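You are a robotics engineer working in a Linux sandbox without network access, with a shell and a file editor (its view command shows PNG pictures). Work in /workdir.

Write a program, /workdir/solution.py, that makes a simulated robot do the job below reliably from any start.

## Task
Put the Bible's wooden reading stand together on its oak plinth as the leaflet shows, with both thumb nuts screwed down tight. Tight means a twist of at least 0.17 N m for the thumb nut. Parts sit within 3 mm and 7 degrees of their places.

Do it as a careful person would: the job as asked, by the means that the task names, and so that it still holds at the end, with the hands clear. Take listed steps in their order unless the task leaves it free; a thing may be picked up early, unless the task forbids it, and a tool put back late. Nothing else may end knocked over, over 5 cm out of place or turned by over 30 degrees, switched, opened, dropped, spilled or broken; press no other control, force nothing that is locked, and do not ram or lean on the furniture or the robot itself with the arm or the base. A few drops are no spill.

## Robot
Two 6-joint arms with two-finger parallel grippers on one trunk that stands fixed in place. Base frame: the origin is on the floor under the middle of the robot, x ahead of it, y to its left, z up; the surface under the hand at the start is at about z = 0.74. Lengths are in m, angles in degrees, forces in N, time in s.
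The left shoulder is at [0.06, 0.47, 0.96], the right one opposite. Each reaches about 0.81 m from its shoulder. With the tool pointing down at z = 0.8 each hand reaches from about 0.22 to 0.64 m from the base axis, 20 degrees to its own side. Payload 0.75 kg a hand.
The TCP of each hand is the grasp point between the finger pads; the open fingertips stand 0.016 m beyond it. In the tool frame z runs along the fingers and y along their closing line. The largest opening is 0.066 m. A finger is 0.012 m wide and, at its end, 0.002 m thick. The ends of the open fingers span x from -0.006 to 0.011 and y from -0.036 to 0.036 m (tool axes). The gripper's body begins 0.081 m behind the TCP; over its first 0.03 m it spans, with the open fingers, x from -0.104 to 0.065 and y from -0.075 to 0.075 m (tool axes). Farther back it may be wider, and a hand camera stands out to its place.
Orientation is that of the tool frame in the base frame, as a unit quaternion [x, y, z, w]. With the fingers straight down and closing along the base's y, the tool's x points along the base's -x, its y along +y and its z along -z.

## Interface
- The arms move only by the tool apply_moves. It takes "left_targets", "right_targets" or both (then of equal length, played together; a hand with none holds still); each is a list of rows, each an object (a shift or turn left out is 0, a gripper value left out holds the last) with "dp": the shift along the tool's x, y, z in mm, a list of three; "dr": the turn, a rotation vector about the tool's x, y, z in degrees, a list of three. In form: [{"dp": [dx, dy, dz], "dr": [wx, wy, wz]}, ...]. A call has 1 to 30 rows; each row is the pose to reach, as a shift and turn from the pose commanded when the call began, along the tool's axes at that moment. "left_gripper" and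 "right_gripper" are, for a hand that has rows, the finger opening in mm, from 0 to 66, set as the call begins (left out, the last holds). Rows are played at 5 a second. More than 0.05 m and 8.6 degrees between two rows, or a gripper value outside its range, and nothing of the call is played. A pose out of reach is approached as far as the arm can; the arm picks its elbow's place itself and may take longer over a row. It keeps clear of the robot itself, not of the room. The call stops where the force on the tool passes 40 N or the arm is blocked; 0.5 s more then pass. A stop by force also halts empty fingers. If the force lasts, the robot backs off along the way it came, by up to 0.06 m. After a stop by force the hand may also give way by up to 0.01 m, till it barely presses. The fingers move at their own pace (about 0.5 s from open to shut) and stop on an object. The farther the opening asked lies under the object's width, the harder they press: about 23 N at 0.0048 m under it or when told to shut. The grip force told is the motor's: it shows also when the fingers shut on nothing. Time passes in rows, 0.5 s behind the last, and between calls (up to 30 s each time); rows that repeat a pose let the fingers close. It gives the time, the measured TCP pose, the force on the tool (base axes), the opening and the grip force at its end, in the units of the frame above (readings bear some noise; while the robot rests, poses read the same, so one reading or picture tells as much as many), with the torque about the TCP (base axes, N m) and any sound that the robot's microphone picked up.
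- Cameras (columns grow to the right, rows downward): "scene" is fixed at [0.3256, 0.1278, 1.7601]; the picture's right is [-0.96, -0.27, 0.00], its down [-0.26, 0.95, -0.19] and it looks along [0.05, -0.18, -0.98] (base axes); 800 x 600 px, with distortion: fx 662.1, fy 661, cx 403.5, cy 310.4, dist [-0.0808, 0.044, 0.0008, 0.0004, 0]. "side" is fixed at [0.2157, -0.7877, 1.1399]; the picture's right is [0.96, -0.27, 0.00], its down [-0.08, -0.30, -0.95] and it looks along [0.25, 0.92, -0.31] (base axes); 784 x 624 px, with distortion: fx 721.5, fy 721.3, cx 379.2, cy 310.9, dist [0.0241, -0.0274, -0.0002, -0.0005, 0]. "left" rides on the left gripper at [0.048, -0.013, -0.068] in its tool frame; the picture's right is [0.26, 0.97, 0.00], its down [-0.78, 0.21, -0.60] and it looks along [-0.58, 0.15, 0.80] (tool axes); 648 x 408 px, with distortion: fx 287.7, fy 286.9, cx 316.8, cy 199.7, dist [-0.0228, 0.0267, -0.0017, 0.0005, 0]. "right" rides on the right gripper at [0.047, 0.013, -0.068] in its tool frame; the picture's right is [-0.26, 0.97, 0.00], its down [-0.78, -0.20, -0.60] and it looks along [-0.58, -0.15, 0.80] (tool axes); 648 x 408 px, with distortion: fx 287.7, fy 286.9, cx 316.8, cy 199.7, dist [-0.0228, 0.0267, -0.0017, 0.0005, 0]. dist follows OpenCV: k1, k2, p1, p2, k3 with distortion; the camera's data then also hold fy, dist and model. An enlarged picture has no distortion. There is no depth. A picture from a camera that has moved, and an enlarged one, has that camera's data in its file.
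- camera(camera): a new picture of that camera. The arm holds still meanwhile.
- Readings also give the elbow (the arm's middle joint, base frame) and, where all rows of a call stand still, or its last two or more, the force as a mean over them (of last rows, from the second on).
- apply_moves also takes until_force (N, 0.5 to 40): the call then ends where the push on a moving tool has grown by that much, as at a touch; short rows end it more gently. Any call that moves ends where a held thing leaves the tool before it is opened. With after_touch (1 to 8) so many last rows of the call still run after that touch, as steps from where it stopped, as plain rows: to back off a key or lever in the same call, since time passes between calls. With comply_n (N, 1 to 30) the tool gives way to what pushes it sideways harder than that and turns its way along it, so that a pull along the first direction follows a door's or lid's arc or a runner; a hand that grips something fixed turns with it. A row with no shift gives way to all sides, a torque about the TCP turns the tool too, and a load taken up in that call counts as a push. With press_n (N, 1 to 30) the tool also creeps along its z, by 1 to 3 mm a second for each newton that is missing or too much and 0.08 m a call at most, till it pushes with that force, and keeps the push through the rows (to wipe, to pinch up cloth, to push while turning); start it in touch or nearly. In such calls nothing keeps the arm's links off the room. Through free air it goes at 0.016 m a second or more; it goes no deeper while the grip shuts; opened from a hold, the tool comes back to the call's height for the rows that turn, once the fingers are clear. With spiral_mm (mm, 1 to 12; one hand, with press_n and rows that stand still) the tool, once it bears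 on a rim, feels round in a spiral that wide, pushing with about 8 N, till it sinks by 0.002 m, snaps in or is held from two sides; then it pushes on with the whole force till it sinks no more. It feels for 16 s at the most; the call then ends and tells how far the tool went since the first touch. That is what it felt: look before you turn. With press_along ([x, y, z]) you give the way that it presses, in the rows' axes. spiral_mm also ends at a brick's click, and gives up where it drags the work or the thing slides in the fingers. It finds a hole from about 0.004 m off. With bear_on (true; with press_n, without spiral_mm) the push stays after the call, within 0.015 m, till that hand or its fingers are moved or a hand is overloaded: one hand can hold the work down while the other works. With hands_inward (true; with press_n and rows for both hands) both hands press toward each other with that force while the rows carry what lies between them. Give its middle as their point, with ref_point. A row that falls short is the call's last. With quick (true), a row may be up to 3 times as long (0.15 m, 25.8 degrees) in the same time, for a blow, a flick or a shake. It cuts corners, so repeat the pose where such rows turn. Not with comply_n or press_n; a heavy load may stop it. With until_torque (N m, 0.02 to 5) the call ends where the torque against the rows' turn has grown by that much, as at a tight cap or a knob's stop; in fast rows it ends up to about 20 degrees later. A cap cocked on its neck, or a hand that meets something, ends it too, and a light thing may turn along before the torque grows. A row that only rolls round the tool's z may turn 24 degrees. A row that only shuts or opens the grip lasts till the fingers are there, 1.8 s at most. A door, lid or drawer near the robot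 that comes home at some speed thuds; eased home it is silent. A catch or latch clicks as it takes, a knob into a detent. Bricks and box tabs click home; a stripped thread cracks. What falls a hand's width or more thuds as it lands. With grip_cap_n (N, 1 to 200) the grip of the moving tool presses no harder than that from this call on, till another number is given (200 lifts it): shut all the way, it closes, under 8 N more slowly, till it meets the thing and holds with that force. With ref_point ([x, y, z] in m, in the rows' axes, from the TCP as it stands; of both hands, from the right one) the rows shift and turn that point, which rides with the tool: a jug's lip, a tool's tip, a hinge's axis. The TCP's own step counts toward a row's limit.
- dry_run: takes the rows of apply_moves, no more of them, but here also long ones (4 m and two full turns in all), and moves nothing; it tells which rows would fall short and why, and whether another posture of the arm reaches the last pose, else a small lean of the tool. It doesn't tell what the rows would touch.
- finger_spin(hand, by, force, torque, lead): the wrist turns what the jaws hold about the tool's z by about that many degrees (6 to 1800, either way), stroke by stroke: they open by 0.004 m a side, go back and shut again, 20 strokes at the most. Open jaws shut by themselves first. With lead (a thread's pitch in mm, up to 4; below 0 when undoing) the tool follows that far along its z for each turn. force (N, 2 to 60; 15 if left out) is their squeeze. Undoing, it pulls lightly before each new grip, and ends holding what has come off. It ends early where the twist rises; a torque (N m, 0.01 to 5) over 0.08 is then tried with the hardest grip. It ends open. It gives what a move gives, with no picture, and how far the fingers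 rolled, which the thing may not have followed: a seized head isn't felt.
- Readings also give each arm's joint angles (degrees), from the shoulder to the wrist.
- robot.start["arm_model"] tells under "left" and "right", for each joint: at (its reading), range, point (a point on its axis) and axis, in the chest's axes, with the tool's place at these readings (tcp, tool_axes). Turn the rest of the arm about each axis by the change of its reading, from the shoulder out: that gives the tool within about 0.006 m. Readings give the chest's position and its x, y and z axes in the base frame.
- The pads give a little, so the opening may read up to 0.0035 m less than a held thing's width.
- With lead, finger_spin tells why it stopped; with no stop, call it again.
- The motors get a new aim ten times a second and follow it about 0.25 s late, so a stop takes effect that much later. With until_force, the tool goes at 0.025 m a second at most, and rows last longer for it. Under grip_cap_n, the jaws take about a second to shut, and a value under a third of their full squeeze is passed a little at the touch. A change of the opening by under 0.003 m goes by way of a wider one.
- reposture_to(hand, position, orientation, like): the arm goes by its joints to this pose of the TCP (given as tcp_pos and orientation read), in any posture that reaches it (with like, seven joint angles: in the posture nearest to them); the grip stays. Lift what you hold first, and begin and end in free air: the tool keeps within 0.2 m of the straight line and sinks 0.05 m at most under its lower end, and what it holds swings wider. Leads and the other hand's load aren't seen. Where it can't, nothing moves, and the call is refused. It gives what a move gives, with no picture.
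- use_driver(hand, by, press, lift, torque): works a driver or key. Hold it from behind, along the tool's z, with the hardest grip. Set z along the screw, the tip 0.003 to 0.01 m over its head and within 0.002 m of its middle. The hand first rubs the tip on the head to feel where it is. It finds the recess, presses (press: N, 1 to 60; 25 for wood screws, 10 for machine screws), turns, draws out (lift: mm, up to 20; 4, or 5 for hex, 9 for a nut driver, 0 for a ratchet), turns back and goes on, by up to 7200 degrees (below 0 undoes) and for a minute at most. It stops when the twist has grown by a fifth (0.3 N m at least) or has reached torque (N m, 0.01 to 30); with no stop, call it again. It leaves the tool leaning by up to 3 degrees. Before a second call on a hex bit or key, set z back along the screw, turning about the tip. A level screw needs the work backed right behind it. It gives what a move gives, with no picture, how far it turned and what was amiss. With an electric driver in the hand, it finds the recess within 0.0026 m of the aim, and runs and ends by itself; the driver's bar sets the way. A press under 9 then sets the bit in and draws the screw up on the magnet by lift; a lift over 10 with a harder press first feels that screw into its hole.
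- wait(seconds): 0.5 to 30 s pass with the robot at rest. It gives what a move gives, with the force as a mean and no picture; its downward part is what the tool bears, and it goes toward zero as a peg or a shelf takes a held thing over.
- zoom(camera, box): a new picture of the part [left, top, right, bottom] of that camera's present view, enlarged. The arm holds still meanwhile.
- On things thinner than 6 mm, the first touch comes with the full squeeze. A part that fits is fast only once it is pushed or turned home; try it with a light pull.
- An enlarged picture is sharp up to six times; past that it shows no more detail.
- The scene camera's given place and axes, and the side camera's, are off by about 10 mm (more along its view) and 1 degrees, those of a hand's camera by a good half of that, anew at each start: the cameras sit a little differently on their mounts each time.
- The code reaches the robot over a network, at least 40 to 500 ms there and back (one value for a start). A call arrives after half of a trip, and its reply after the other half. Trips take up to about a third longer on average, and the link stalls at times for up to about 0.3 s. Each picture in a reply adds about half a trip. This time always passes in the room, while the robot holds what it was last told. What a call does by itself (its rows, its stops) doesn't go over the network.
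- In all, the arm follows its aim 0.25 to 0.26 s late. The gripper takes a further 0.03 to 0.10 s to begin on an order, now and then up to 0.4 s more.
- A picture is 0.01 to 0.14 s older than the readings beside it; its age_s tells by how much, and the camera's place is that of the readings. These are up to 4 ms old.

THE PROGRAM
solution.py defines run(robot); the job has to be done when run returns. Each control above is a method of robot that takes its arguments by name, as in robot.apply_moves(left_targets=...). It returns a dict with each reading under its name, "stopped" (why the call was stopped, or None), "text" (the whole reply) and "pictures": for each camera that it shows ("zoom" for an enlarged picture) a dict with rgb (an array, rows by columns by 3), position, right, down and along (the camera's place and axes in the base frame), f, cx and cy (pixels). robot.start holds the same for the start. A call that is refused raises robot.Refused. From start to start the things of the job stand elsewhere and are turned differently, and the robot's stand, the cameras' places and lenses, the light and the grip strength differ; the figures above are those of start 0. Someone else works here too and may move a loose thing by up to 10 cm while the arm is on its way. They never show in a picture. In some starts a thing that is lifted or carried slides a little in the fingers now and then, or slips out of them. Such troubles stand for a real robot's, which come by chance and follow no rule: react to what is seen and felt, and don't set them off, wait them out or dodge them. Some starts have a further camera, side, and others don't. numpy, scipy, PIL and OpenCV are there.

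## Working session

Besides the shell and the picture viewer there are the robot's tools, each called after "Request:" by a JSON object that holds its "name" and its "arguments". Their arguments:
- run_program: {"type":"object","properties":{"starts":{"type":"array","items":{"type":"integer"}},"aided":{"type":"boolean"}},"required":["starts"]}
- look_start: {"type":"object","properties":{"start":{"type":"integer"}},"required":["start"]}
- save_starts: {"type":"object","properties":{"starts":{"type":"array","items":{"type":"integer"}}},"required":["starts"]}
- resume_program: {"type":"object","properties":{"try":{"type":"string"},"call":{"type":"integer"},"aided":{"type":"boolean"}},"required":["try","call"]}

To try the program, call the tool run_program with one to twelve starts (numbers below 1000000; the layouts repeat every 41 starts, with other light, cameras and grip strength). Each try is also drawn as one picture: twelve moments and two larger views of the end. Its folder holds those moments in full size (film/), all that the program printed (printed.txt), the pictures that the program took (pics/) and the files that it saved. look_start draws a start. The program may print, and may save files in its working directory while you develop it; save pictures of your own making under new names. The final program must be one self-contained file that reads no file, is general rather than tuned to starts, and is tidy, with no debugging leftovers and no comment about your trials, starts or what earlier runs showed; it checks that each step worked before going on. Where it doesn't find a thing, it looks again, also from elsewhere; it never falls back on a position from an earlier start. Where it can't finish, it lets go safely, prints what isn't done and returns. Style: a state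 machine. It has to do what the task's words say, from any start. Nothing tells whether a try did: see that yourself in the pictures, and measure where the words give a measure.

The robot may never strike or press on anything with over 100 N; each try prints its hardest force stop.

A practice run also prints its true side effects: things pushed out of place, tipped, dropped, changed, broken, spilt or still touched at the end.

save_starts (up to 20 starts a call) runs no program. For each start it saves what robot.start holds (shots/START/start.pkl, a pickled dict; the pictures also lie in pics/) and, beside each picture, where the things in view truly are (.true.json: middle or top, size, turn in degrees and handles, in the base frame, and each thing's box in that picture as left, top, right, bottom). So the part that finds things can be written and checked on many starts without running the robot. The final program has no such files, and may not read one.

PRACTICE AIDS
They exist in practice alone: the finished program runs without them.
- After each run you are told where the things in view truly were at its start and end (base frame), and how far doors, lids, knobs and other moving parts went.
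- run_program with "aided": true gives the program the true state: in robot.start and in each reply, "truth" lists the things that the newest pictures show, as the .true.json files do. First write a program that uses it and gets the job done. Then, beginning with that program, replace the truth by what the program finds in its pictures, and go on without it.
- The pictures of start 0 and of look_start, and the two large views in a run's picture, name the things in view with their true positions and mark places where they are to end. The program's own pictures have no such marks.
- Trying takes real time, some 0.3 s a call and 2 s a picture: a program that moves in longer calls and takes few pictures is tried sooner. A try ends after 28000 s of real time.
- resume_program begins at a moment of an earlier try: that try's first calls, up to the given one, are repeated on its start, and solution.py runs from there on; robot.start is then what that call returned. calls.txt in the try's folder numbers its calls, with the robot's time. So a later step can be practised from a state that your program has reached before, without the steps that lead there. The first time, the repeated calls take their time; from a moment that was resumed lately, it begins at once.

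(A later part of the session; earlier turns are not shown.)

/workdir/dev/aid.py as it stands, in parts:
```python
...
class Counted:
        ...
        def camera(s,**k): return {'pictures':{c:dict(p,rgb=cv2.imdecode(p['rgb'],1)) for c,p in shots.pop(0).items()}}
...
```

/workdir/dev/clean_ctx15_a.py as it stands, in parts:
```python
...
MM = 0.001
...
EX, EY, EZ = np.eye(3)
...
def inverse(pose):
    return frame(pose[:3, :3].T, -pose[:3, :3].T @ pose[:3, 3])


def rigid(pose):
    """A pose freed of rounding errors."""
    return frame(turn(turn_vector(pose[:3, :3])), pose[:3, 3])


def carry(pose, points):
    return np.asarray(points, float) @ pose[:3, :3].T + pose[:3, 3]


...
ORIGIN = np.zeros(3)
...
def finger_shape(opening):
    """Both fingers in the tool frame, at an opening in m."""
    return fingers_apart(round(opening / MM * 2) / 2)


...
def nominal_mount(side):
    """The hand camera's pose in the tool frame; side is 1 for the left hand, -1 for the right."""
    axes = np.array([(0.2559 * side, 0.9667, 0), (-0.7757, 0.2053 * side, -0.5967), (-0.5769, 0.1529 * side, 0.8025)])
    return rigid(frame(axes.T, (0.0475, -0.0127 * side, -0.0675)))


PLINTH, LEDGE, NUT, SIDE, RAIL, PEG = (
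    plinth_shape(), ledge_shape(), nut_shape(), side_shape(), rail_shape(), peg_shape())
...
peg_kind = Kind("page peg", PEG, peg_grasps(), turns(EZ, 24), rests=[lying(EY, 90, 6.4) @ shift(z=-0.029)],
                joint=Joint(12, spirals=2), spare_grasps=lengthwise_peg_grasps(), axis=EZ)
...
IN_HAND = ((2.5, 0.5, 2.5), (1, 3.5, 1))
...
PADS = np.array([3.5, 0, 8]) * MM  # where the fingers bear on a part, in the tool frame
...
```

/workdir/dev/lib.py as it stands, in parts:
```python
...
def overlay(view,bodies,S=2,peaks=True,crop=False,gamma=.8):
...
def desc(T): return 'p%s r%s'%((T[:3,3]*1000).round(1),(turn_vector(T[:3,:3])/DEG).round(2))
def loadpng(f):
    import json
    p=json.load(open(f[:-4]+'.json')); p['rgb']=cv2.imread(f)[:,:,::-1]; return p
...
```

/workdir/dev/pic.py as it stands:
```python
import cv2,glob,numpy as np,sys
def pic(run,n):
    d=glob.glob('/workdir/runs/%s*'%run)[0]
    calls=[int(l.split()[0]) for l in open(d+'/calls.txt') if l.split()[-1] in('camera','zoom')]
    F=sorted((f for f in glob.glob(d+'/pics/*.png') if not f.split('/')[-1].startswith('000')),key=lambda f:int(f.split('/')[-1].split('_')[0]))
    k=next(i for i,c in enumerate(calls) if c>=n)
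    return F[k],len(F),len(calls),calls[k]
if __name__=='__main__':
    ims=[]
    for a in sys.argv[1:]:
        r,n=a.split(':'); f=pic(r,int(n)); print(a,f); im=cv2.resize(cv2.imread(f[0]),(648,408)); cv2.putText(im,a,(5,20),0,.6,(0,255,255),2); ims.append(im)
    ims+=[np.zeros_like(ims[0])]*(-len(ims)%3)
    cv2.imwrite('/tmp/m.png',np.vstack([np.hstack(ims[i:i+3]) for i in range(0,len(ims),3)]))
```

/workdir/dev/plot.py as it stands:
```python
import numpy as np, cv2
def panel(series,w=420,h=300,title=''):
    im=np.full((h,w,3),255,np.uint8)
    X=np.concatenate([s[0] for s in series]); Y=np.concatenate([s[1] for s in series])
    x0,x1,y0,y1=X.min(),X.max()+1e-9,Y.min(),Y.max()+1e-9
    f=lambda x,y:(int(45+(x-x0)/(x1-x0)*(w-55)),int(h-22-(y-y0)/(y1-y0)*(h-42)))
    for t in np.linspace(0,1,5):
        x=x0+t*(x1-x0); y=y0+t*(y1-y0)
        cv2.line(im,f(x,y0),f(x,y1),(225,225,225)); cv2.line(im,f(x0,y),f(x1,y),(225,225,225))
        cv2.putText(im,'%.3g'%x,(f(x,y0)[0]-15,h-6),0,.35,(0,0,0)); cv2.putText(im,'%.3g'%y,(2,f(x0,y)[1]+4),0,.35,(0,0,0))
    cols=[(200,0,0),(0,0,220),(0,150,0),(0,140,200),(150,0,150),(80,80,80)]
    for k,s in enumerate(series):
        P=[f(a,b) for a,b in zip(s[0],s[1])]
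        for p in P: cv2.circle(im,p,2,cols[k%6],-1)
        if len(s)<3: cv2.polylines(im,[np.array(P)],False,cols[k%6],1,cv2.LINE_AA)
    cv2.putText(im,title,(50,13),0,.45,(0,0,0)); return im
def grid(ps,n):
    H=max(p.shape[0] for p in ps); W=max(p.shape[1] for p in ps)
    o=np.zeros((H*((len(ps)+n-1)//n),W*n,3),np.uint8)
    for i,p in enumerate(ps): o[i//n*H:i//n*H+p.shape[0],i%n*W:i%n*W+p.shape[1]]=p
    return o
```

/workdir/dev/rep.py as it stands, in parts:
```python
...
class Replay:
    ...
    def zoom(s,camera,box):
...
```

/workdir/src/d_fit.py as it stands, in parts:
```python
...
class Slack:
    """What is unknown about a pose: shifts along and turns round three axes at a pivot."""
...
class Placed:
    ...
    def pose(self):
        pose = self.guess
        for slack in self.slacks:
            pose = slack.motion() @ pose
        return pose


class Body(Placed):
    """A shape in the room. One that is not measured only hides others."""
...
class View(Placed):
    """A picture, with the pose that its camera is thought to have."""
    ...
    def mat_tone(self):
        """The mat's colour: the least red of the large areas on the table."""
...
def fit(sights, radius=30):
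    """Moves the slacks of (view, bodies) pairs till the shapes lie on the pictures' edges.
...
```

```bash
cd /workdir; cat src/f_world.py; sed -n 150,170p src/c_parts.py
```

```text
# ------------------------------------------------------------------- world

ON_TABLE = ((3, 3, 0), (0, 0, 1.5))
IN_SEAT = ((1.5, 1.5, 0.5), (1, 1, 1))
ASKEW = ((2.5, 2.5, 1.5), (3, 3, 1.5))
IN_HAND = ((2.5, 0.5, 2.5), (1, 3.5, 1))
WELL_SHOWN = 0.8  # the share of the fingers' outlines that settles a camera's place on its mount
PADS = np.array([3.5, 0, 8]) * MM  # where the fingers bear on a part, in the tool frame


class Thing:
    """A thing on the table, or carried by a hand or by another thing."""

    def __init__(self, kind, pose):
        self.kind, self.shape = kind, kind.shape
        self.carrier, self.local, self.freedom = None, pose, ON_TABLE
        self.support, self.seen, self.colour = 0.0, 0.0, 0.0
        self.proof, self.sized_up = 0.0, False

    @property
    def pose(self):
        return self.local if self.carrier is None else self.carrier.pose @ self.local

    @property
    def held(self):
        return isinstance(self.carrier, Arm)

    @property
    def shown(self):
        """Whether the last look bore it out."""
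        return self.seen > 6 and self.support > 0.45 and self.colour > 0.3

    @property
    def gainsaid(self):
        """Whether the last look had its place in sight and did not bear it out."""
        return self.seen > 6 and not self.shown

    def put(self, pose):
        self.local = pose if self.carrier is None else inverse(self.carrier.pose) @ pose

    def attach(self, carrier, freedom):
        """From now on it moves with the carrier, and is that unsure (mm, degrees) along the carrier's axes."""
        pose = self.pose
        self.carrier, self.freedom = carrier, freedom
        self.put(pose)

    def slack(self, widen=1):
        millimetres, degrees = np.array(self.freedom) * widen
        if self.carrier is None:
            return Slack(self.pose[:3, 3], millimetres, degrees)
        pivot = carry(self.carrier.pose, PADS) if self.held else self.pose[:3, 3]
        return Slack(pivot, millimetres, degrees, self.carrier.pose[:3, :3])

    def points(self, spacing=2 * MM):
        return carry(self.pose, self.shape.skin(spacing))


class World:
    """The arms and the things, kept in step with what the cameras show."""

    def __init__(self, robot):
        self.robot = robot
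        self.arms = self.left, self.right = Arm(robot, "left"), Arm(robot, "right")
        self.things, self.decoys, self.clutter = [], [], Clutter()
        self.ground = np.ones(MAP_SIZE, bool)  # where missing things may be
        self.scene, self.scene_error, self.scene_known = None, np.eye(4), False

    def other(self, arm):
        return self.left if arm is self.right else self.right

    def all(self, kind):
        return [thing for thing in self.things if thing.kind is kind]

    def missing(self, kind):
        return max(0, NEEDED[kind] - len(self.all(kind)))

    def add(self, kind, pose):
        self.things.append(Thing(kind, pose))
        return self.things[-1]

    def forget(self, thing):
        self.things = [each for each in self.things if thing not in (each, each.carrier)]

    def load(self, arm):
        return next((thing for thing in self.things if thing.carrier is arm), None)

    def riders(self, holder):
        return [thing for thing in self.things if thing.carrier is holder]

    def scene_view(self):
        picture = self.robot.camera(camera="scene")["pictures"]["scene"]
        self.scene = View(picture, self.scene_error @ camera_pose(picture))
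        self.scene.mat = self.scene.mat_tone()
        return self.scene

    def close_view(self, point, half):
        """An enlarged picture of the scene camera round a point, if that is in its field."""
        size, middle = self.scene.size, self.scene.project(point)
        if not self.scene.inside(middle):
            return None
        halves = size / size.min() * half * self.scene.focal[0] / length(point - self.scene.pose[:3, 3])
        halves = np.clip(halves, size / 12, size / 2)
        middle = np.clip(middle, halves, size - halves)
        box = [int(value) for value in (*(middle - halves), *(middle + halves))]
        picture = self.robot.zoom(camera="scene", box=box)["pictures"]["zoom"]
        return View(picture, self.scene_error @ camera_pose(picture), mat=self.scene.mat)

    def hand_view(self, arm):
        picture = arm.picture()
        return View(picture, arm.pose @ arm.mount, mat=arm.mat)

    def relief(self, things):
        """The height of these things over the table, cell by cell."""
        heights = np.zeros(MAP_SIZE, np.float32)
        for points in (thing.points() for thing in things):
            np.maximum.at(heights, cells(points), points[:, 2] - TABLE)
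        return heights

    def hiding(self, arm=None, slacks=None):
        """The parts of both arms that may hide things from a hand's camera or from the scene camera."""
        bodies = []
        for each in self.arms:
            chain = slacks[each] if slacks else ()
            bodies += each.bodies(chain, 1.2 * MM)[:1] if each is arm else each.bodies(chain)
        return bodies

    def calibrate(self, arm):
        """Finds the hand camera's place on its mount from the outlines of the fingers."""
        pictures = []
        for opening in (0.02, WIDE):
            arm.grip(opening)
            read = arm.read
            pictures.append((arm.picture(), finger_shape(arm.opening)))
            arm.told_mount = between(arm.told_mount, inverse(read) @ camera_pose(pictures[-1][0]), 0.35)
        arm.mat = View(pictures[-1][0]).mat_tone()
        mount = nominal_mount(arm.side)
        for start in [ORIGIN] + [sign * 1.5 * axis for axis in np.eye(3) for sign in (1, -1)]:
            slack = Slack(mount[:3, 3], np.array([4.5, 3.5, 6.5]), 0.5)
            slack.value[:3] = start
            sights = [(View(picture, mount, [slack]), [Body(shape, np.eye(4))]) for picture, shape in pictures]
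            fit(sights, 60)
            support = min(bodies[0].support for _, bodies in sights)
            if support > arm.mount_support:
                arm.mount, arm.mount_support = sights[0][0].pose, support
            if support > WELL_SHOWN:
                return

    def calibrate_scene(self, anchors):
        """Finds the scene camera's height and lean from things that are known to lie on the table."""
        views = [self.close_view(thing.pose[:3, 3], 0.16) for thing in anchors]
        eye = self.scene.pose[:3, 3]
        for farther in (0, 18, -18, 36):
            error = Slack(eye, np.array([8, 8, 14]), np.array([0.8, 0.8, 0.1]))
            error.value[:3] = farther * MM * unit(eye - anchors[0].pose[:3, 3]) / error.scale.diagonal()[:3]
            slacks = {thing: [Slack(thing.pose[:3, 3], np.array([20, 20, 0]), np.array([0, 0, 2]))]
                      for thing in self.things if thing.carrier is None}
            bodies = {thing: Body(thing.shape, thing.pose, slacks[thing.carrier or thing]) for thing in self.things}
            for view in views:
                view.slacks = [error]
            fit([(view, list(bodies.values()) + self.hiding()) for view in views], 16)
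            self.scene_known = all(bodies[thing].support > 0.6 for thing in anchors)
            if self.scene_known:
                self.scene_error = error.motion() @ self.scene_error
                self.scene.guess = error.motion() @ self.scene.guess
                for thing in slacks:
                    thing.put(bodies[thing].pose)
                return

    def look(self, arm, target=None, above=False, radius=24):
        """Corrects the hand and all that its camera shows; tells whether the target was borne out.

        With above, the scene camera's picture of the target is taken in too; with no arm, that camera alone.
        """
        views = [self.hand_view(arm)] if arm else []
        if (above and self.scene_known) or not arm:
            views += filter(None, [self.close_view(target.pose[:3, 3], 0.17)])
        views = views or [self.scene_view()]
        load = arm and self.load(arm)
        needed = {thing: 1 for thing in (target, load) if thing}
        slacks, bodies = self.match(arm, views, radius, needed)
        if load and load.gainsaid:
            self.find_in_hand(arm, views[0])
        if any(thing.gainsaid for thing in needed):
            needed = {thing: 3 if thing.gainsaid and thing is not load else 1 for thing in needed}
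            slacks, bodies = self.match(arm, views, radius * max(needed.values()) ** 0.7, needed)
        shown = [thing for thing in bodies if thing.shown]
        if arm and sum(thing.seen for thing in shown if thing.carrier is not arm) > 25:
            for each in self.arms:
                if each is arm or self.load(each) in shown:
                    each.learn(slacks[each][0])
        for thing in shown:
            guess = bodies[thing].guess
            thing.local = rigid(thing.local @ inverse(guess) @ slacks[thing][0].motion() @ guess)
        self.view = views[0]
        return target is None or target.shown

    def find_in_hand(self, arm, view):
        """Finds where a held part is between the fingers, even if it has slid or turned a good way."""
        load, view = self.load(arm), copy.copy(view)
        view.slacks = []
        others = [Body(thing.shape, thing.pose, measured=False) for thing in self.things if thing is not load]
        others += self.hiding(arm)

        def rated(pose, bonus=0.0):
            body = Body(load.shape, pose, [load.slack(1.3)])
            fit([(view, [body] + others)], 24)
            return bonus + body.seen * body.support / (body.seen + 4), body.pose

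        marks = [rated(load.pose, 0.12)]
        if marks[0][0] < 0.72:
            material = load.shape.material
            credit = np.select([view.covered([body for body in others if body.shape.material in (material, BLACK)]),
                                view.shows(material), view.materials < WHITE], [0, 1, -1], 0)
            pads, steps = carry(arm.pose, PADS), np.linspace(-24, 24, 9) * MM
            poses = [shift(*arm.pose[:3, :3] @ (x, 0, z)) @ spin(arm.pose[:3, 1], degrees * DEG, pads) @ load.pose
                     for x in steps for z in steps for degrees in range(-30, 31, 10)]
            poses += [load.pose @ shift(x) for x in np.arange(-0.1, 0.1, 0.008)]
            poses = [pose for pose in poses if load.shape.distance(carry(inverse(pose), [pads])) < 4 * MM
                     and load.shape.distance(carry(inverse(pose), [view.pose[:3, 3]])) > 12 * MM]
            poses.sort(key=lambda pose: -credit[view.covered([Body(load.shape, pose)])].sum())
            marks += map(rated, poses[:5])
        mark, pose = max(marks, key=lambda each: each[0])
        if mark > 0.42:
            load.put(rigid(pose))

    def match(self, arm, views, radius, widened):
        """Fits all things that are near to the views, and once more without those that do not fit."""
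        eye = views[0].pose[:3, 3]
        near = [thing for thing in self.things if any(
            view.inside(view.project(thing.points(10 * MM)), -10).any() for view in views)]
        doubted = [thing for thing in near if thing not in widened
                   and np.linalg.norm(thing.points(10 * MM) - eye, axis=1).min() > 0.16 + 1.3 * (eye[2] - TABLE)]
        for thing in self.things:
            thing.support = thing.seen = thing.colour = 0.0
        for _ in range(2):
            slacks = {None: [], **{each: [each.slack()] for each in self.arms}}
            for thing in sorted(self.things, key=lambda thing: isinstance(thing.carrier, Thing)):
                slacks[thing] = [thing.slack(widened.get(thing, 1))] + slacks[thing.carrier]
            bodies = {thing: Body(thing.shape, thing.pose, slacks[thing], thing not in doubted) for thing in near}
            views[0].slacks = slacks[arm]
            sights = [(view, list(bodies.values()) + self.hiding(arm if view is views[0] else None, slacks))
                      for view in views]
            fit(sights, int(radius))
            measured = [thing for thing in near if thing not in doubted]
            for thing in measured:
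                body = bodies[thing]
                thing.support, thing.seen = body.support, body.seen
                thing.colour = max(view.colour_match(body, [other for other in shown if other is not body])
                                   for view, shown in sights)
            wrong = [thing for thing in measured if thing.seen > 12 and not thing.shown and thing not in widened]
            if not wrong:
                break
            doubted += wrong
        return slacks, bodies
        grasp.pose, grasp.cost = pose, 0.0
        return grasp

    def narrowed(self):
        grasp = copy.copy(self)
        grasp.opening = min(self.opening, self.width + 8 * MM)
        return grasp


def leaning(degrees, way):
    """The direction that leans from straight down towards a level one."""
    return np.sin(degrees * DEG) * way - np.cos(degrees * DEG) * EZ


def plinth_grasps():
    return [Grasp((end * 105.7, y, 10), leaning(tilt, EY), sign * EX, 28.7, abs(tilt) / 20 + abs(y) / 40, room=3.5)
            for end in (1, -1) for y in (-2, 20, 42) for tilt in range(-48, 49, 12) for sign in (1, -1)]


def ledge_grasps(places=(0, -20, 20)):
    return [Grasp((x, 0, 5 + abs(tilt) / 18), leaning(tilt, EX), EY, 38, abs(tilt) / 15 + abs(x) / 15, off_axis=0)
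```

```bash
cd /workdir; cat src/e_arm.py; sed -n 134,152p src/c_parts.py
```

```text
# -------------------------------------------------------------------- arms

UPPER_ARM, UPPER_BEND, FOREARM, HAND = 0.3059, 11.31 * DEG, 0.3, 0.2
LOWEST = np.array([-175, -104, 2, -175, -105, -175]) * DEG
HIGHEST = np.array([175, 70, 178, 175, 126, 175]) * DEG
# How far each soft joint hangs from its command, and how far friction holds it back.
SAG = np.array([0, 0.6, -0.3, -0.1, 0.9, 0]) * DEG
PLAY = np.array([0.1, 0.7, 0.25, 0.1, 0.15, 0.1]) * DEG
# How large the errors of the six joint readings and of the arm's place may be.
ERROR_SIZES = np.r_[np.array([1.2, 0.7, 0.7, 3.5, 1.5, 1.5]) * DEG, np.array([13, 13, 7]) * MM]
DOWN = np.diag([-1.0, 1.0, -1.0])
WIDE = 0.066


def about_y(angle):
    c, s = np.cos(angle), np.sin(angle)
    return np.array([[c, 0, s], [0, 1, 0], [-s, 0, c]])


def about_z(angle):
    c, s = np.cos(angle), np.sin(angle)
    return np.array([[c, -s, 0], [s, c, 0], [0, 0, 1]])


class Arm:
    """One arm. Its poses are true ones: the readings less the errors that its camera has shown."""

    def __init__(self, robot, name):
        self.robot, self.name = robot, name
        self.side = 1 if name == "left" else -1
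        self.shoulder = np.array([0.06, 0.47 * self.side, 0.96])
        self.mount, self.mount_support = nominal_mount(self.side), 0.5
        self.errors, self.doubt = np.zeros(9), np.diag(ERROR_SIZES ** 2)
        self.residue = np.eye(4)
        self.mat, self.grasp = None, None
        self.rest = frame(DOWN, (0.32, 0.58 * self.side, 1.03))
        self.take(robot.start)
        self.forget_command()
        self.told_mount = inverse(self.read) @ camera_pose(robot.start["pictures"][name])

    def take(self, reply):
        self.reply = reply
        rotation = Rotation.from_quat(reply[self.name + "_orientation"]).as_matrix()
        self.read = frame(rotation, reply[self.name + "_tcp_pos"])
        self.opening = reply[self.name + "_opening"]
        told = np.delete(reply[self.name + "_joint angles"], 2) * DEG
        self.joints = told + wrap(self.solve(self.read, np.sign(told[4]))[0] - told)

    def forget_command(self):
        self.command, self.trend = self.joints - SAG, np.zeros(6)

    @property
    def pose(self):
        return self.pose_at(self.joints)

    def modelled(self, joints, errors):
        return shift(*errors[6:]) @ self.links(joints + errors[:6])[2]

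    def pose_at(self, joints):
        return self.modelled(joints, self.errors) @ self.residue

    def reach(self, pose):
        """The joint readings for a true pose, and how much of the arm's length is to spare."""
        joints, spare = self.solve(shift(*-self.errors[6:]) @ pose @ inverse(self.residue))
        return joints - self.errors[:6], spare

    def joints_for(self, pose):
        return self.reach(pose)[0]

    def sensitivity(self):
        here = self.modelled(self.joints, self.errors)
        return np.array([difference(self.modelled(self.joints, self.errors + 1e-5 * step), here)
                         for step in np.eye(9)]).T / 1e-5

    def slack(self):
        """What is unknown about the hand's true pose."""
        sensitivity = self.sensitivity()
        slack = Slack(self.pose[:3, 3], 1.2, 0.35)
        slack.scale = np.linalg.cholesky(sensitivity @ self.doubt @ sensitivity.T + slack.scale ** 2)
        return slack

    def learn(self, slack):
        """Takes in where a picture has shown the hand to be."""
        seen = slack.motion() @ self.pose
        expected = slack.scale @ slack.scale.T
        gain = self.doubt @ self.sensitivity().T @ np.linalg.inv(expected)
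        self.errors = self.errors + gain @ difference(seen, self.modelled(self.joints, self.errors))
        self.doubt = self.doubt - gain @ (expected - slack.scale @ slack.doubt @ slack.scale.T) @ gain.T
        self.doubt += 0.004 * np.diag(ERROR_SIZES ** 2)
        self.residue = inverse(self.modelled(self.joints, self.errors)) @ seen

    def links(self, joints):
        """Elbow, wrist and the tool's read pose at these joint angles."""
        waist, shoulder, elbow, roll, pitch, tool = joints
        base = about_z(-self.side * waist)
        elbow_at = self.shoulder + UPPER_ARM * base @ about_y(shoulder + UPPER_BEND)[:, 2]
        rotation = base @ about_y(shoulder + elbow)
        wrist_at = elbow_at + FOREARM * rotation[:, 2]
        rotation = rotation @ about_z(-self.side * roll) @ about_y(pitch) @ about_z(-self.side * tool)
        return elbow_at, wrist_at, frame(rotation, wrist_at + HAND * rotation[:, 2])

    def bodies(self, slacks=(), margin=3 * MM):
        """The arm as bodies that hide things; the fingers come first."""
        elbow, wrist, _ = self.links(self.joints + self.errors[:6])
        bodies = [Body(finger_shape(self.opening), self.pose, slacks, False, margin),
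                  Body(PALM, self.pose, slacks, False, 3 * margin)]
        for a, b in ((self.shoulder, elbow), (elbow, wrist)):
            axes = np.array([*across(unit(b - a)), unit(b - a)]).T
            bodies.append(Body(LINK, frame(axes, a + self.errors[6:]), measured=False))
        return bodies

    def solve(self, read, bend=1):
        """The joint angles for a read pose, and how much of the arm's length is to spare."""
        wrist = read[:3, 3] - HAND * read[:3, 2] - self.shoulder
        cosine = (wrist @ wrist - UPPER_ARM ** 2 - FOREARM ** 2) / (2 * UPPER_ARM * FOREARM)
        elbow = np.arccos(np.clip(cosine, -1, 1))
        upper = np.arctan2(np.hypot(*wrist[:2]), wrist[2]) - np.arctan2(
            FOREARM * np.sin(elbow), UPPER_ARM + FOREARM * np.cos(elbow))
        rest = (about_z(heading(wrist)) @ about_y(upper + elbow)).T @ read[:3, :3]
        joints = np.array([-self.side * heading(wrist), upper - UPPER_BEND, elbow + UPPER_BEND,
                           -self.side * np.arctan2(bend * rest[1, 2], bend * rest[0, 2]),
                           bend * np.arccos(np.clip(rest[2, 2], -1, 1)),
                           -self.side * np.arctan2(bend * rest[2, 1], -bend * rest[2, 0])])
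        return joints, UPPER_ARM + FOREARM - length(wrist)

    def rows(self, commands):
        back = inverse(self.links(self.command)[2])
        steps = [back @ self.links(command)[2] for command in commands]
        return [{"dp": (step[:3, 3] / MM).tolist(), "dr": (turn_vector(step[:3, :3]) / DEG).tolist()}
                for step in steps]

    def play(self, path, learn=0.6, opening=None, **options):
        """Runs through a few sets of joint angles, leading each joint by its friction."""
        commands, last = [], self.joints
        distance, angle = apart(self.links(self.command + SAG)[2], self.links(path[0])[2])
        lead_in = np.linspace(last, path[0], 2 + int(max(distance / 0.042, angle / (7.5 * DEG))))[1:-1]
        for joints in [*lead_in, *path]:
            self.trend = np.clip(self.trend + (joints - last) / (0.15 * DEG), -1, 1)
            commands.append(joints - SAG + self.trend * PLAY)
            last = joints
        if opening is not None:
            options[self.name + "_gripper"] = float(np.clip(opening / MM, 0, 66))
        reply = self.robot.apply_moves(**{self.name + "_targets": self.rows(commands)}, **options)
        self.take(reply)
        self.command = commands[-1] - learn * np.clip(last - self.joints, -DEG, DEG)
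        short = "out of reach" in reply["text"] and apart(self.pose, self.pose_at(last))[0] > 12 * MM
        if reply["stopped"] or short:
            self.forget_command()
        return reply["stopped"] or (short and "kept short of its aim")

    def follow(self, path, pace=1.0, **options):
        """Goes through sets of joint angles in rows of a fitting size; tells why it was stopped."""
        corners = [self.joints, *path]
        fine = np.vstack([np.linspace(a, b, 2 + int(np.abs(b - a).max() / (2 * DEG))) for a, b in zip(corners, path)])
        poses = [self.links(joints)[2] for joints in fine]
        gone = np.cumsum([0] + [max(d / 0.032, a / (6.5 * DEG), 1e-6) for d, a in map(apart, poses, poses[1:])])
        marks = np.linspace(0, gone[-1], 2 + int(gone[-1] / pace))[1:]
        rows = [np.array([np.interp(mark, gone, angles) for angles in fine.T]) for mark in [*marks, gone[-1]]]
        for k in range(0, len(rows), 28):
            stopped = self.play(rows[k:k + 28], learn=0.4 if k + 28 >= len(rows) else 0, **options)
            if stopped:
                return stopped
        return None

    def straight(self, pose):
        distance, angle = apart(self.pose, pose)
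        count = max(1, int(np.ceil(max(distance / 0.015, angle / (5 * DEG)))))
        return [self.joints_for(between(self.pose, pose, (k + 1) / count)) for k in range(count)]

    def move(self, pose, pace=0.5, **options):
        return self.follow(self.straight(pose), pace, **options)

    def grip(self, opening, **options):
        options[self.name + "_gripper"] = float(np.clip(opening / MM, 0, 66))
        self.take(self.robot.apply_moves(**{self.name + "_targets": [{}, {}]}, **options))

    def roll(self, angle, sink=0.0, step=23 * DEG, **options):
        """Turns the last joint alone to an angle while sinking along the fingers; tells why it was stopped."""
        twist = -self.side * (angle - self.command[5])
        count = max(1, int(np.ceil(abs(twist) / step)))
        shares = [k / count for k in range(1, count + 1)]
        rows = [{"dp": [0, 0, share * sink / MM], "dr": [0, 0, share * twist / DEG]} for share in shares]
        reply = self.robot.apply_moves(**{self.name + "_targets": rows}, **options)
        self.take(reply)
        if reply["stopped"]:
            self.forget_command()
        else:
            self.command = np.r_[self.solve(self.links(self.command)[2] @ shift(z=sink))[0][:5], angle]
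        return reply["stopped"]

    def feel_in(self, newtons, millimetres):
        """Presses straight down and feels round in a spiral till the load sinks in."""
        self.take(self.robot.apply_moves(**{self.name + "_targets": [{}, {}]}, press_n=newtons, spiral_mm=millimetres,
                                         press_along=(-self.pose[2, :3]).tolist()))
        self.forget_command()

    @property
    def borne(self):
        """Whether something pushes the hand up harder than the joints' friction would."""
        return self.reply[self.name + "_wrist_force"][2] > 9

    @property
    def twist(self):
        """The torque with which the hand turns something clockwise round its fingers."""
        return -float(self.read[:3, 2] @ self.reply[self.name + "_wrist_torque"])

    def picture(self):
        """A picture of the hand's camera, whose place also tells where the arm has crept to."""
        picture = self.robot.camera(camera=self.name)["pictures"][self.name]
        self.read = camera_pose(picture) @ inverse(self.told_mount)
        self.joints = self.joints + wrap(self.solve(self.read, np.sign(self.joints[4]))[0] - self.joints)
        return picture
BLOCK, CRADLE, PALM, LINK = block_shape(), cradle_shape(), palm_shape(), link_shape()


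# ------------------------------------------------------------------ grasps

class Grasp:
    """A pose of the tool in a part's frame, given by where the fingertips' middle goes (mm)."""

    def __init__(self, tips, approach, closing, width, cost, room=9, off_axis=3.5):
        rotation = np.array([np.cross(closing, approach), closing, approach]).T
        self.pose = frame(rotation, (np.asarray(tips, float) - rotation @ (off_axis, 0, 16)) * MM)
        self.width, self.cost = width * MM, cost
        self.opening = min(width + 2 * room, 66) * MM

    def moved_to(self, pose):
        grasp = copy.copy(self)
        grasp.pose, grasp.cost = pose, 0.0
        return grasp
```

```bash
cd /workdir; cat > solution.py <<'E'
import numpy as np
def tell(tag,r):
    print(tag,r.get('time_s'),r.get('right_tcp_pos'),r.get('right_opening'),r.get('right_wrist_force'))
    print('   ',[(t['name'],np.round(t['centre'],4).tolist()) for t in r.get('truth') or [] if 'peg' in t['name'] or 'ledge' in t['name']])
def run(robot):
    tell('start',robot.start)
    print([t for t in robot.start['truth'] if 'peg' in t['name']],robot.start.get('right_orientation'))
    tell('cam',robot.camera(camera='right'))
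    robot.zoom(camera='right',box=[220,80,420,240])
    robot.camera(camera='scene')
    tell('open',robot.apply_moves(right_targets=[{'dp':[0,0,0]}]*2,right_gripper=28.8))
    tell('cam',robot.camera(camera='right'))
    for k in range(4):
        tell('back',robot.apply_moves(right_targets=[{'dp':[0,0,-12]}]))
        tell('cam',robot.camera(camera='right'))
E
```

```text
(no output)
```

Request:
{"name": "resume_program", "arguments": {"try": "047_start87", "call": 785, "aided": true}}

```text
start 87: the program ran to its end; ended at 1486 s after 13 calls; force stops 0; side effects: none; picture: runs/052_start87/film.png
truly, at the start (base frame, m): oak plinth middle [0.494, -0.103, 0.762], turned 90.0 degrees; notched side middle [0.538, 0.168, 0.816], turned -104.0 degrees; page peg middle [0.525, 0.238, 0.775], turned -104.0 degrees; notched side middle [0.523, 0.11, 0.816], turned -104.0 degrees; page peg middle [0.58, 0.225, 0.775], turned -104.0 degrees; round rail middle [0.332, -0.055, 0.748], turned -95.0 degrees; round rail middle [0.354, 0.184, 0.76], turned -87.0 degrees; round rail middle [0.402, 0.186, 0.76], turned -87.0 degrees; ledge bar middle [0.375, -0.11, 0.747], turned -88.0 degrees; thumb nut middle [0.274, -0.247, 0.747], turned 41.0 degrees; thumb nut middle [0.281, -0.167, 0.747], turned -130.0 degrees; rail cradle middle [0.354, 0.184, 0.75], turned -87.0 degrees; bronze altar middle [0.303, 0.359, 0.758], turned -97.0 degrees; wash basin middle [0.377, 0.359, 0.757], turned -90.0 degrees; pillar middle [0.454, 0.359, 0.786], turned -90.0 degrees; parts block middle [0.538, 0.173, 0.749], turned -104.0 degrees
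truly, at the end (base frame, m): oak plinth middle [0.374, -0.219, 0.762], turned 89.0 degrees; notched side middle [0.355, -0.133, 0.817], turned 89.0 degrees; page peg middle [0.431, -0.262, 0.79], turned 135.0 degrees; notched side middle [0.352, -0.303, 0.817], turned 89.0 degrees; page peg middle [0.412, -0.166, 0.779], turned -144.0 degrees; round rail middle [0.315, -0.218, 0.863], turned 89.0 degrees; round rail middle [0.382, -0.219, 0.795], turned -91.0 degrees; round rail middle [0.349, -0.218, 0.829], turned 89.0 degrees; ledge bar middle [0.432, -0.22, 0.766], turned -91.0 degrees; thumb nut middle [0.434, -0.118, 0.78], turned 19.0 degrees; thumb nut middle [0.43, -0.322, 0.78], turned -39.0 degrees; tin lid middle [0.565, -0.39, 0.749], turned 90.0 degrees; bread tin middle [0.655, -0.39, 0.755], turned -90.0 degrees; bread table middle [0.34, 0.56, 0.758], turned -94.0 degrees; lampstand middle [0.34, 0.49, 0.767], turned -84.0 degrees; flask cap middle [0.565, -0.465, 0.748], turned 90.0 degrees
start 1475.3 [0.4383, -0.1909, 0.8195] 0.0109 [-5.6, -2.0, 3.7]
    [('page peg', [0.431, -0.262, 0.79]), ('page peg', [0.438, -0.183, 0.803]), ('ledge bar', [0.432, -0.22, 0.766])]
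[{'name': 'page peg', 'centre': [0.431, -0.262, 0.79], 'size': [0.013, 0.013, 0.058], 'yaw': 135.0, 'tilt': 0, 'foot_top_z': [0.761, 0.819]}, {'name': 'page peg', 'centre': [0.438, -0.183, 0.803], 'size': [0.013, 0.013, 0.058], 'yaw': -163.0, 'tilt': 9, 'foot_top_z': [0.773, 0.832]}] [0.442, 0.774, 0.243, -0.383]
cam None None None None
    [('page peg', [0.431, -0.262, 0.79]), ('page peg', [0.438, -0.183, 0.803]), ('ledge bar', [0.432, -0.22, 0.766])]
open 1479.0 [0.438, -0.1909, 0.8196] 0.0289 [-3.8, -1.3, 1.6]
    [('page peg', [0.431, -0.262, 0.79]), ('page peg', [0.412, -0.166, 0.779]), ('ledge bar', [0.432, -0.22, 0.766])]
cam None None None None
    [('page peg', [0.431, -0.262, 0.79]), ('page peg', [0.412, -0.166, 0.779]), ('ledge bar', [0.432, -0.22, 0.766])]
back 1480.5 [0.4397, -0.1994, 0.8206] 0.0289 [-7.1, -1.4, -1.1]
    [('page peg', [0.431, -0.262, 0.79]), ('page peg', [0.412, -0.166, 0.779]), ('ledge bar', [0.432, -0.22, 0.766])]
cam None None None None
    [('page peg', [0.431, -0.262, 0.79]), ('page peg', [0.412, -0.166, 0.779]), ('ledge bar', [0.432, -0.22, 0.766])]
back 1482.0 [0.4422, -0.2085, 0.8227] 0.0289 [-2.0, 0.0, -6.2]
    [('page peg', [0.431, -0.262, 0.79]), ('page peg', [0.412, -0.166, 0.779]), ('ledge bar', [0.432, -0.22, 0.766])]
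cam None None None None
    [('page peg', [0.431, -0.262, 0.79]), ('page peg', [0.412, -0.166, 0.779]), ('ledge bar', [0.432, -0.22, 0.766])]
back 1483.5 [0.4469, -0.2172, 0.8277] 0.0289 [-0.7, 0.6, -7.8]
    [('page peg', [0.431, -0.262, 0.79]), ('page peg', [0.412, -0.166, 0.779]), ('ledge bar', [0.432, -0.22, 0.766])]
cam None None None None
    [('page peg', [0.431, -0.262, 0.79]), ('page peg', [0.412, -0.166, 0.779]), ('ledge bar', [0.432, -0.22, 0.766])]
back 1485.0 [0.4515, -0.2252, 0.8337] 0.0289 [-1.0, 0.4, -6.4]
    [('page peg', [0.431, -0.262, 0.79]), ('page peg', [0.412, -0.166, 0.779]), ('ledge bar', [0.432, -0.22, 0.766])]
cam None None None None
    [('page peg', [0.431, -0.262, 0.79]), ('page peg', [0.412, -0.166, 0.779]), ('ledge bar', [0.432, -0.22, 0.766])]
```

```bash
cd /workdir; cp dev/fallback_050.py solution.py; ls runs/052_start87/pics
```

```text
850_right.json
850_right.png
851_zoom.json
851_zoom.png
852_scene.json
852_scene.png
854_right.json
854_right.png
856_right.json
856_right.png
858_right.json
858_right.png
860_right.json
860_right.png
862_right.json
862_right.png
```

```bash
cd /workdir/dev; sed -n 1,140p ../src/d_fit.py | grep -n -A28 "class Slack"; cat > t35.py <<'E'
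from lib import *
from pic import pic
run='047_start87'
def P(n): return loadpng(pic(run,n)[0])
pics=[(P(741),finger_shape(.0109)),(P(788),finger_shape(.0289))]
mount0=nominal_mount(-1); best=0
for start in [ORIGIN] + [sign * 1.5 * axis for axis in np.eye(3) for sign in (1, -1)]:
    slack = Slack(mount0[:3, 3], np.array([4.5, 3.5, 6.5]), 0.5); slack.value[:3]=start
    s=[(View(p,mount0,[slack]),[Body(sh,np.eye(4))]) for p,sh in pics]; fit(s,60)
    su=min(b[0].support for _,b in s)
    if su>best: best,mount=su,s[0][0].pose
print(best,desc(mount))
mat=View(P(741)).mat_tone()
def one(n,local,free,widen=1,r=24):
    v=View(P(n),mount,mat=mat); b=Body(PEG,local,[Slack(PADS,np.array(free[0])*widen,np.array(free[1])*widen,np.eye(3))])
    o=[Body(finger_shape(.0109),np.eye(4),(),False,1.2*MM)]
    fit([(v,[b]+o)],r); return b,v,o
res=[]
for g in peg_kind.grasps:
    if carry(g.pose,PADS)[2]>.04:
        b,v,o=one(741,inverse(g.pose),IN_HAND); res.append((b.support*b.seen/(b.seen+4),np.degrees(np.arccos(-g.pose[2,2])),b.pose))
res.sort(key=lambda r:-r[0]); print([(round(r[0],2),round(r[1])) for r in res[:5]])
ims=[]
for free in (IN_HAND,((2.5,.5,2.5),(4,3.5,4)),((1.5,.5,1.5),(5,5,5))):
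    L=res[0][2]; print(free)
    for n in (741,744,746,757,757,759,763,764,770,772,784):
        b,v,o=one(n,L,free,1.3 if n in(757,763,764,784) else 1); L=rigid(b.pose)
        print(n,'%d %.2f'%(b.seen,b.support),'head',(carry(L,.0515*EZ)/MM).round(1),'tip',(L[:3,3]/MM).round(1),'axis',L[:3,2].round(2))
    ims.append(overlay(v,[b]+o,S=4)[380:950,1050:1500])
cv2.imwrite('/tmp/m.png',np.hstack(ims))
E
./py t35.py
```

```text
5:class Slack:
6-    """What is unknown about a pose: shifts along and turns round three axes at a pivot."""
7-
8-    def __init__(self, pivot, millimetres, degrees, axes=np.eye(3)):
9-        self.pivot, self.axes = np.array(pivot, float), axes
10-        self.scale = np.diag(np.r_[np.ones(3) * millimetres * MM, np.ones(3) * degrees * DEG])
11-        self.value, self.doubt = np.zeros(6), np.eye(6)
12-
13-    def motion(self):
14-        step = self.scale @ self.value
15-        rotation = turn(self.axes @ step[3:])
16-        return frame(rotation, self.pivot + self.axes @ step[:3] - rotation @ self.pivot)
17-
18-    def effect(self, points, gradients):
19-        """How the measures with these gradients at these points change with each unknown."""
20-        arms = points - carry(self.motion(), self.pivot)
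21-        return np.hstack([gradients @ self.axes, np.cross(arms, gradients) @ self.axes]) @ self.scale
22-
23-
24-class Placed:
25-    """Something with a guessed pose, moved by its slacks from the first to the last."""
26-
27-    def __init__(self, guess, slacks=()):
28-        self.guess, self.slacks = guess, list(slacks)
29-
30-    @property
31-    def pose(self):
32-        pose = self.guess
33-        for slack in self.slacks:
0.7528600155191377 p[ 41.7  13.1 -71.3] r[-25.51 -33.18 101.09]
[(0.57, 48), (0.57, 58), (0.57, 48), (0.56, 58), (0.31, 90)]
((2.5, 0.5, 2.5), (1, 3.5, 1))
741 13 0.74 head [ 4.6 -0.   7.3] tip [-38.    1.   36.2] axis [ 0.83 -0.02 -0.56]
744 13 0.29 head [ 3.8 -0.5  9.2] tip [-39.1  -0.8  37.8] axis [ 0.83  0.01 -0.55]
746 12 0.28 head [ 3.4 -0.6  9.9] tip [-40.   -0.9  37.5] axis [ 0.84  0.01 -0.54]
757 12 0.49 head [-0.5 -0.8 14.8] tip [-41.8  -2.5  45.6] axis [ 0.8   0.03 -0.6 ]
757 11 0.45 head [-1.7 -1.1 17.4] tip [-43.8  -2.7  46.9] axis [ 0.82  0.03 -0.57]
759 11 0.52 head [-1.3 -1.4 17.7] tip [-43.2  -3.1  47.5] axis [ 0.81  0.03 -0.58]
763 13 0.35 head [-3.  -1.5 22.4] tip [-44.4  -3.7  52.9] axis [ 0.8   0.04 -0.59]
764 12 0.00 head [-3.  -1.6 22.4] tip [-44.4  -3.8  52.9] axis [ 0.8   0.04 -0.59]
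770 13 0.37 head [-3.5 -1.5 24.1] tip [-45.4  -4.   53.9] axis [ 0.81  0.05 -0.58]
772 13 0.36 head [-4.  -1.6 25.6] tip [-45.7  -4.2  55.7] axis [ 0.81  0.05 -0.59]
784 13 0.23 head [-5.5 -1.8 28.8] tip [-46.4  -4.7  60. ] axis [ 0.79  0.06 -0.61]
((2.5, 0.5, 2.5), (4, 3.5, 4))
741 13 0.74 head [ 4.6 -0.   7.3] tip [-38.    1.1  36.2] axis [ 0.83 -0.02 -0.56]
744 13 0.32 head [ 4.1 -0.4  8.7] tip [-38.2  -1.3  38. ] axis [ 0.82  0.02 -0.57]
746 13 0.29 head [ 3.8 -0.4  9.1] tip [-39.5  -1.1  37. ] axis [ 0.84  0.01 -0.54]
757 12 0.39 head [-0.6  0.2 14.9] tip [-42.5  -3.1  44.7] axis [ 0.81  0.06 -0.58]
757 12 0.35 head [-1.4 -0.2 16.4] tip [-43.4  -3.1  46. ] axis [ 0.82  0.06 -0.58]
759 12 0.38 head [-1.2 -0.2 18.2] tip [-43.4  -4.   47.6] axis [ 0.82  0.07 -0.57]
763 13 0.31 head [-1.3 -0.4 18.7] tip [-43.8  -3.8  47.5] axis [ 0.83  0.07 -0.56]
764 13 0.00 head [-1.1 -0.5 18.7] tip [-43.8  -4.3  47.2] axis [ 0.83  0.07 -0.55]
770 12 0.28 head [-2.5 -0.3 24.3] tip [-44.4  -4.6  53.9] axis [ 0.81  0.08 -0.58]
772 14 0.22 head [-3.1 -0.5 26.5] tip [-44.8  -4.9  56.5] axis [ 0.81  0.08 -0.58]
784 12 0.30 head [-4.3 -0.9 25.9] tip [-44.1  -5.1  58.4] axis [ 0.77  0.08 -0.63]
((1.5, 0.5, 1.5), (5, 5, 5))
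741 13 0.74 head [ 4.5 -0.1  7.5] tip [-38.1   1.1  36.3] axis [ 0.83 -0.02 -0.56]
744 13 0.32 head [ 4.2 -0.3  8.4] tip [-38.2  -1.2  37.6] axis [ 0.82  0.02 -0.57]
746 13 0.29 head [ 4.  -0.4  8.7] tip [-39.3  -1.1  36.6] axis [ 0.84  0.01 -0.54]
757 11 0.44 head [ 1.6 -0.2  9.8] tip [-38.3  -2.2  42.3] axis [ 0.77  0.04 -0.63]
757 11 0.48 head [ 1.2 -0.1 10.6] tip [-39.1  -2.4  42.6] axis [ 0.78  0.04 -0.62]
759 11 0.46 head [ 1.3 -0.1 11.1] tip [-40.7  -3.   40.7] axis [ 0.82  0.06 -0.58]
763 11 0.36 head [ 1.3  0.  11.9] tip [-40.7  -3.1  41.6] axis [ 0.81  0.06 -0.58]
764 12 0.00 head [ 0.8  0.  11.6] tip [-41.1  -2.4  41.4] axis [ 0.81  0.05 -0.58]
770 11 0.46 head [ 1.1 -0.4 11.3] tip [-40.   -2.9  42.2] axis [ 0.8   0.05 -0.6 ]
772 11 0.42 head [ 1.  -0.4 11.4] tip [-40.5  -2.9  41.8] axis [ 0.81  0.05 -0.59]
784 11 0.42 head [ 0.9 -0.5 11.7] tip [-39.   -2.8  44.2] axis [ 0.77  0.04 -0.63]
```

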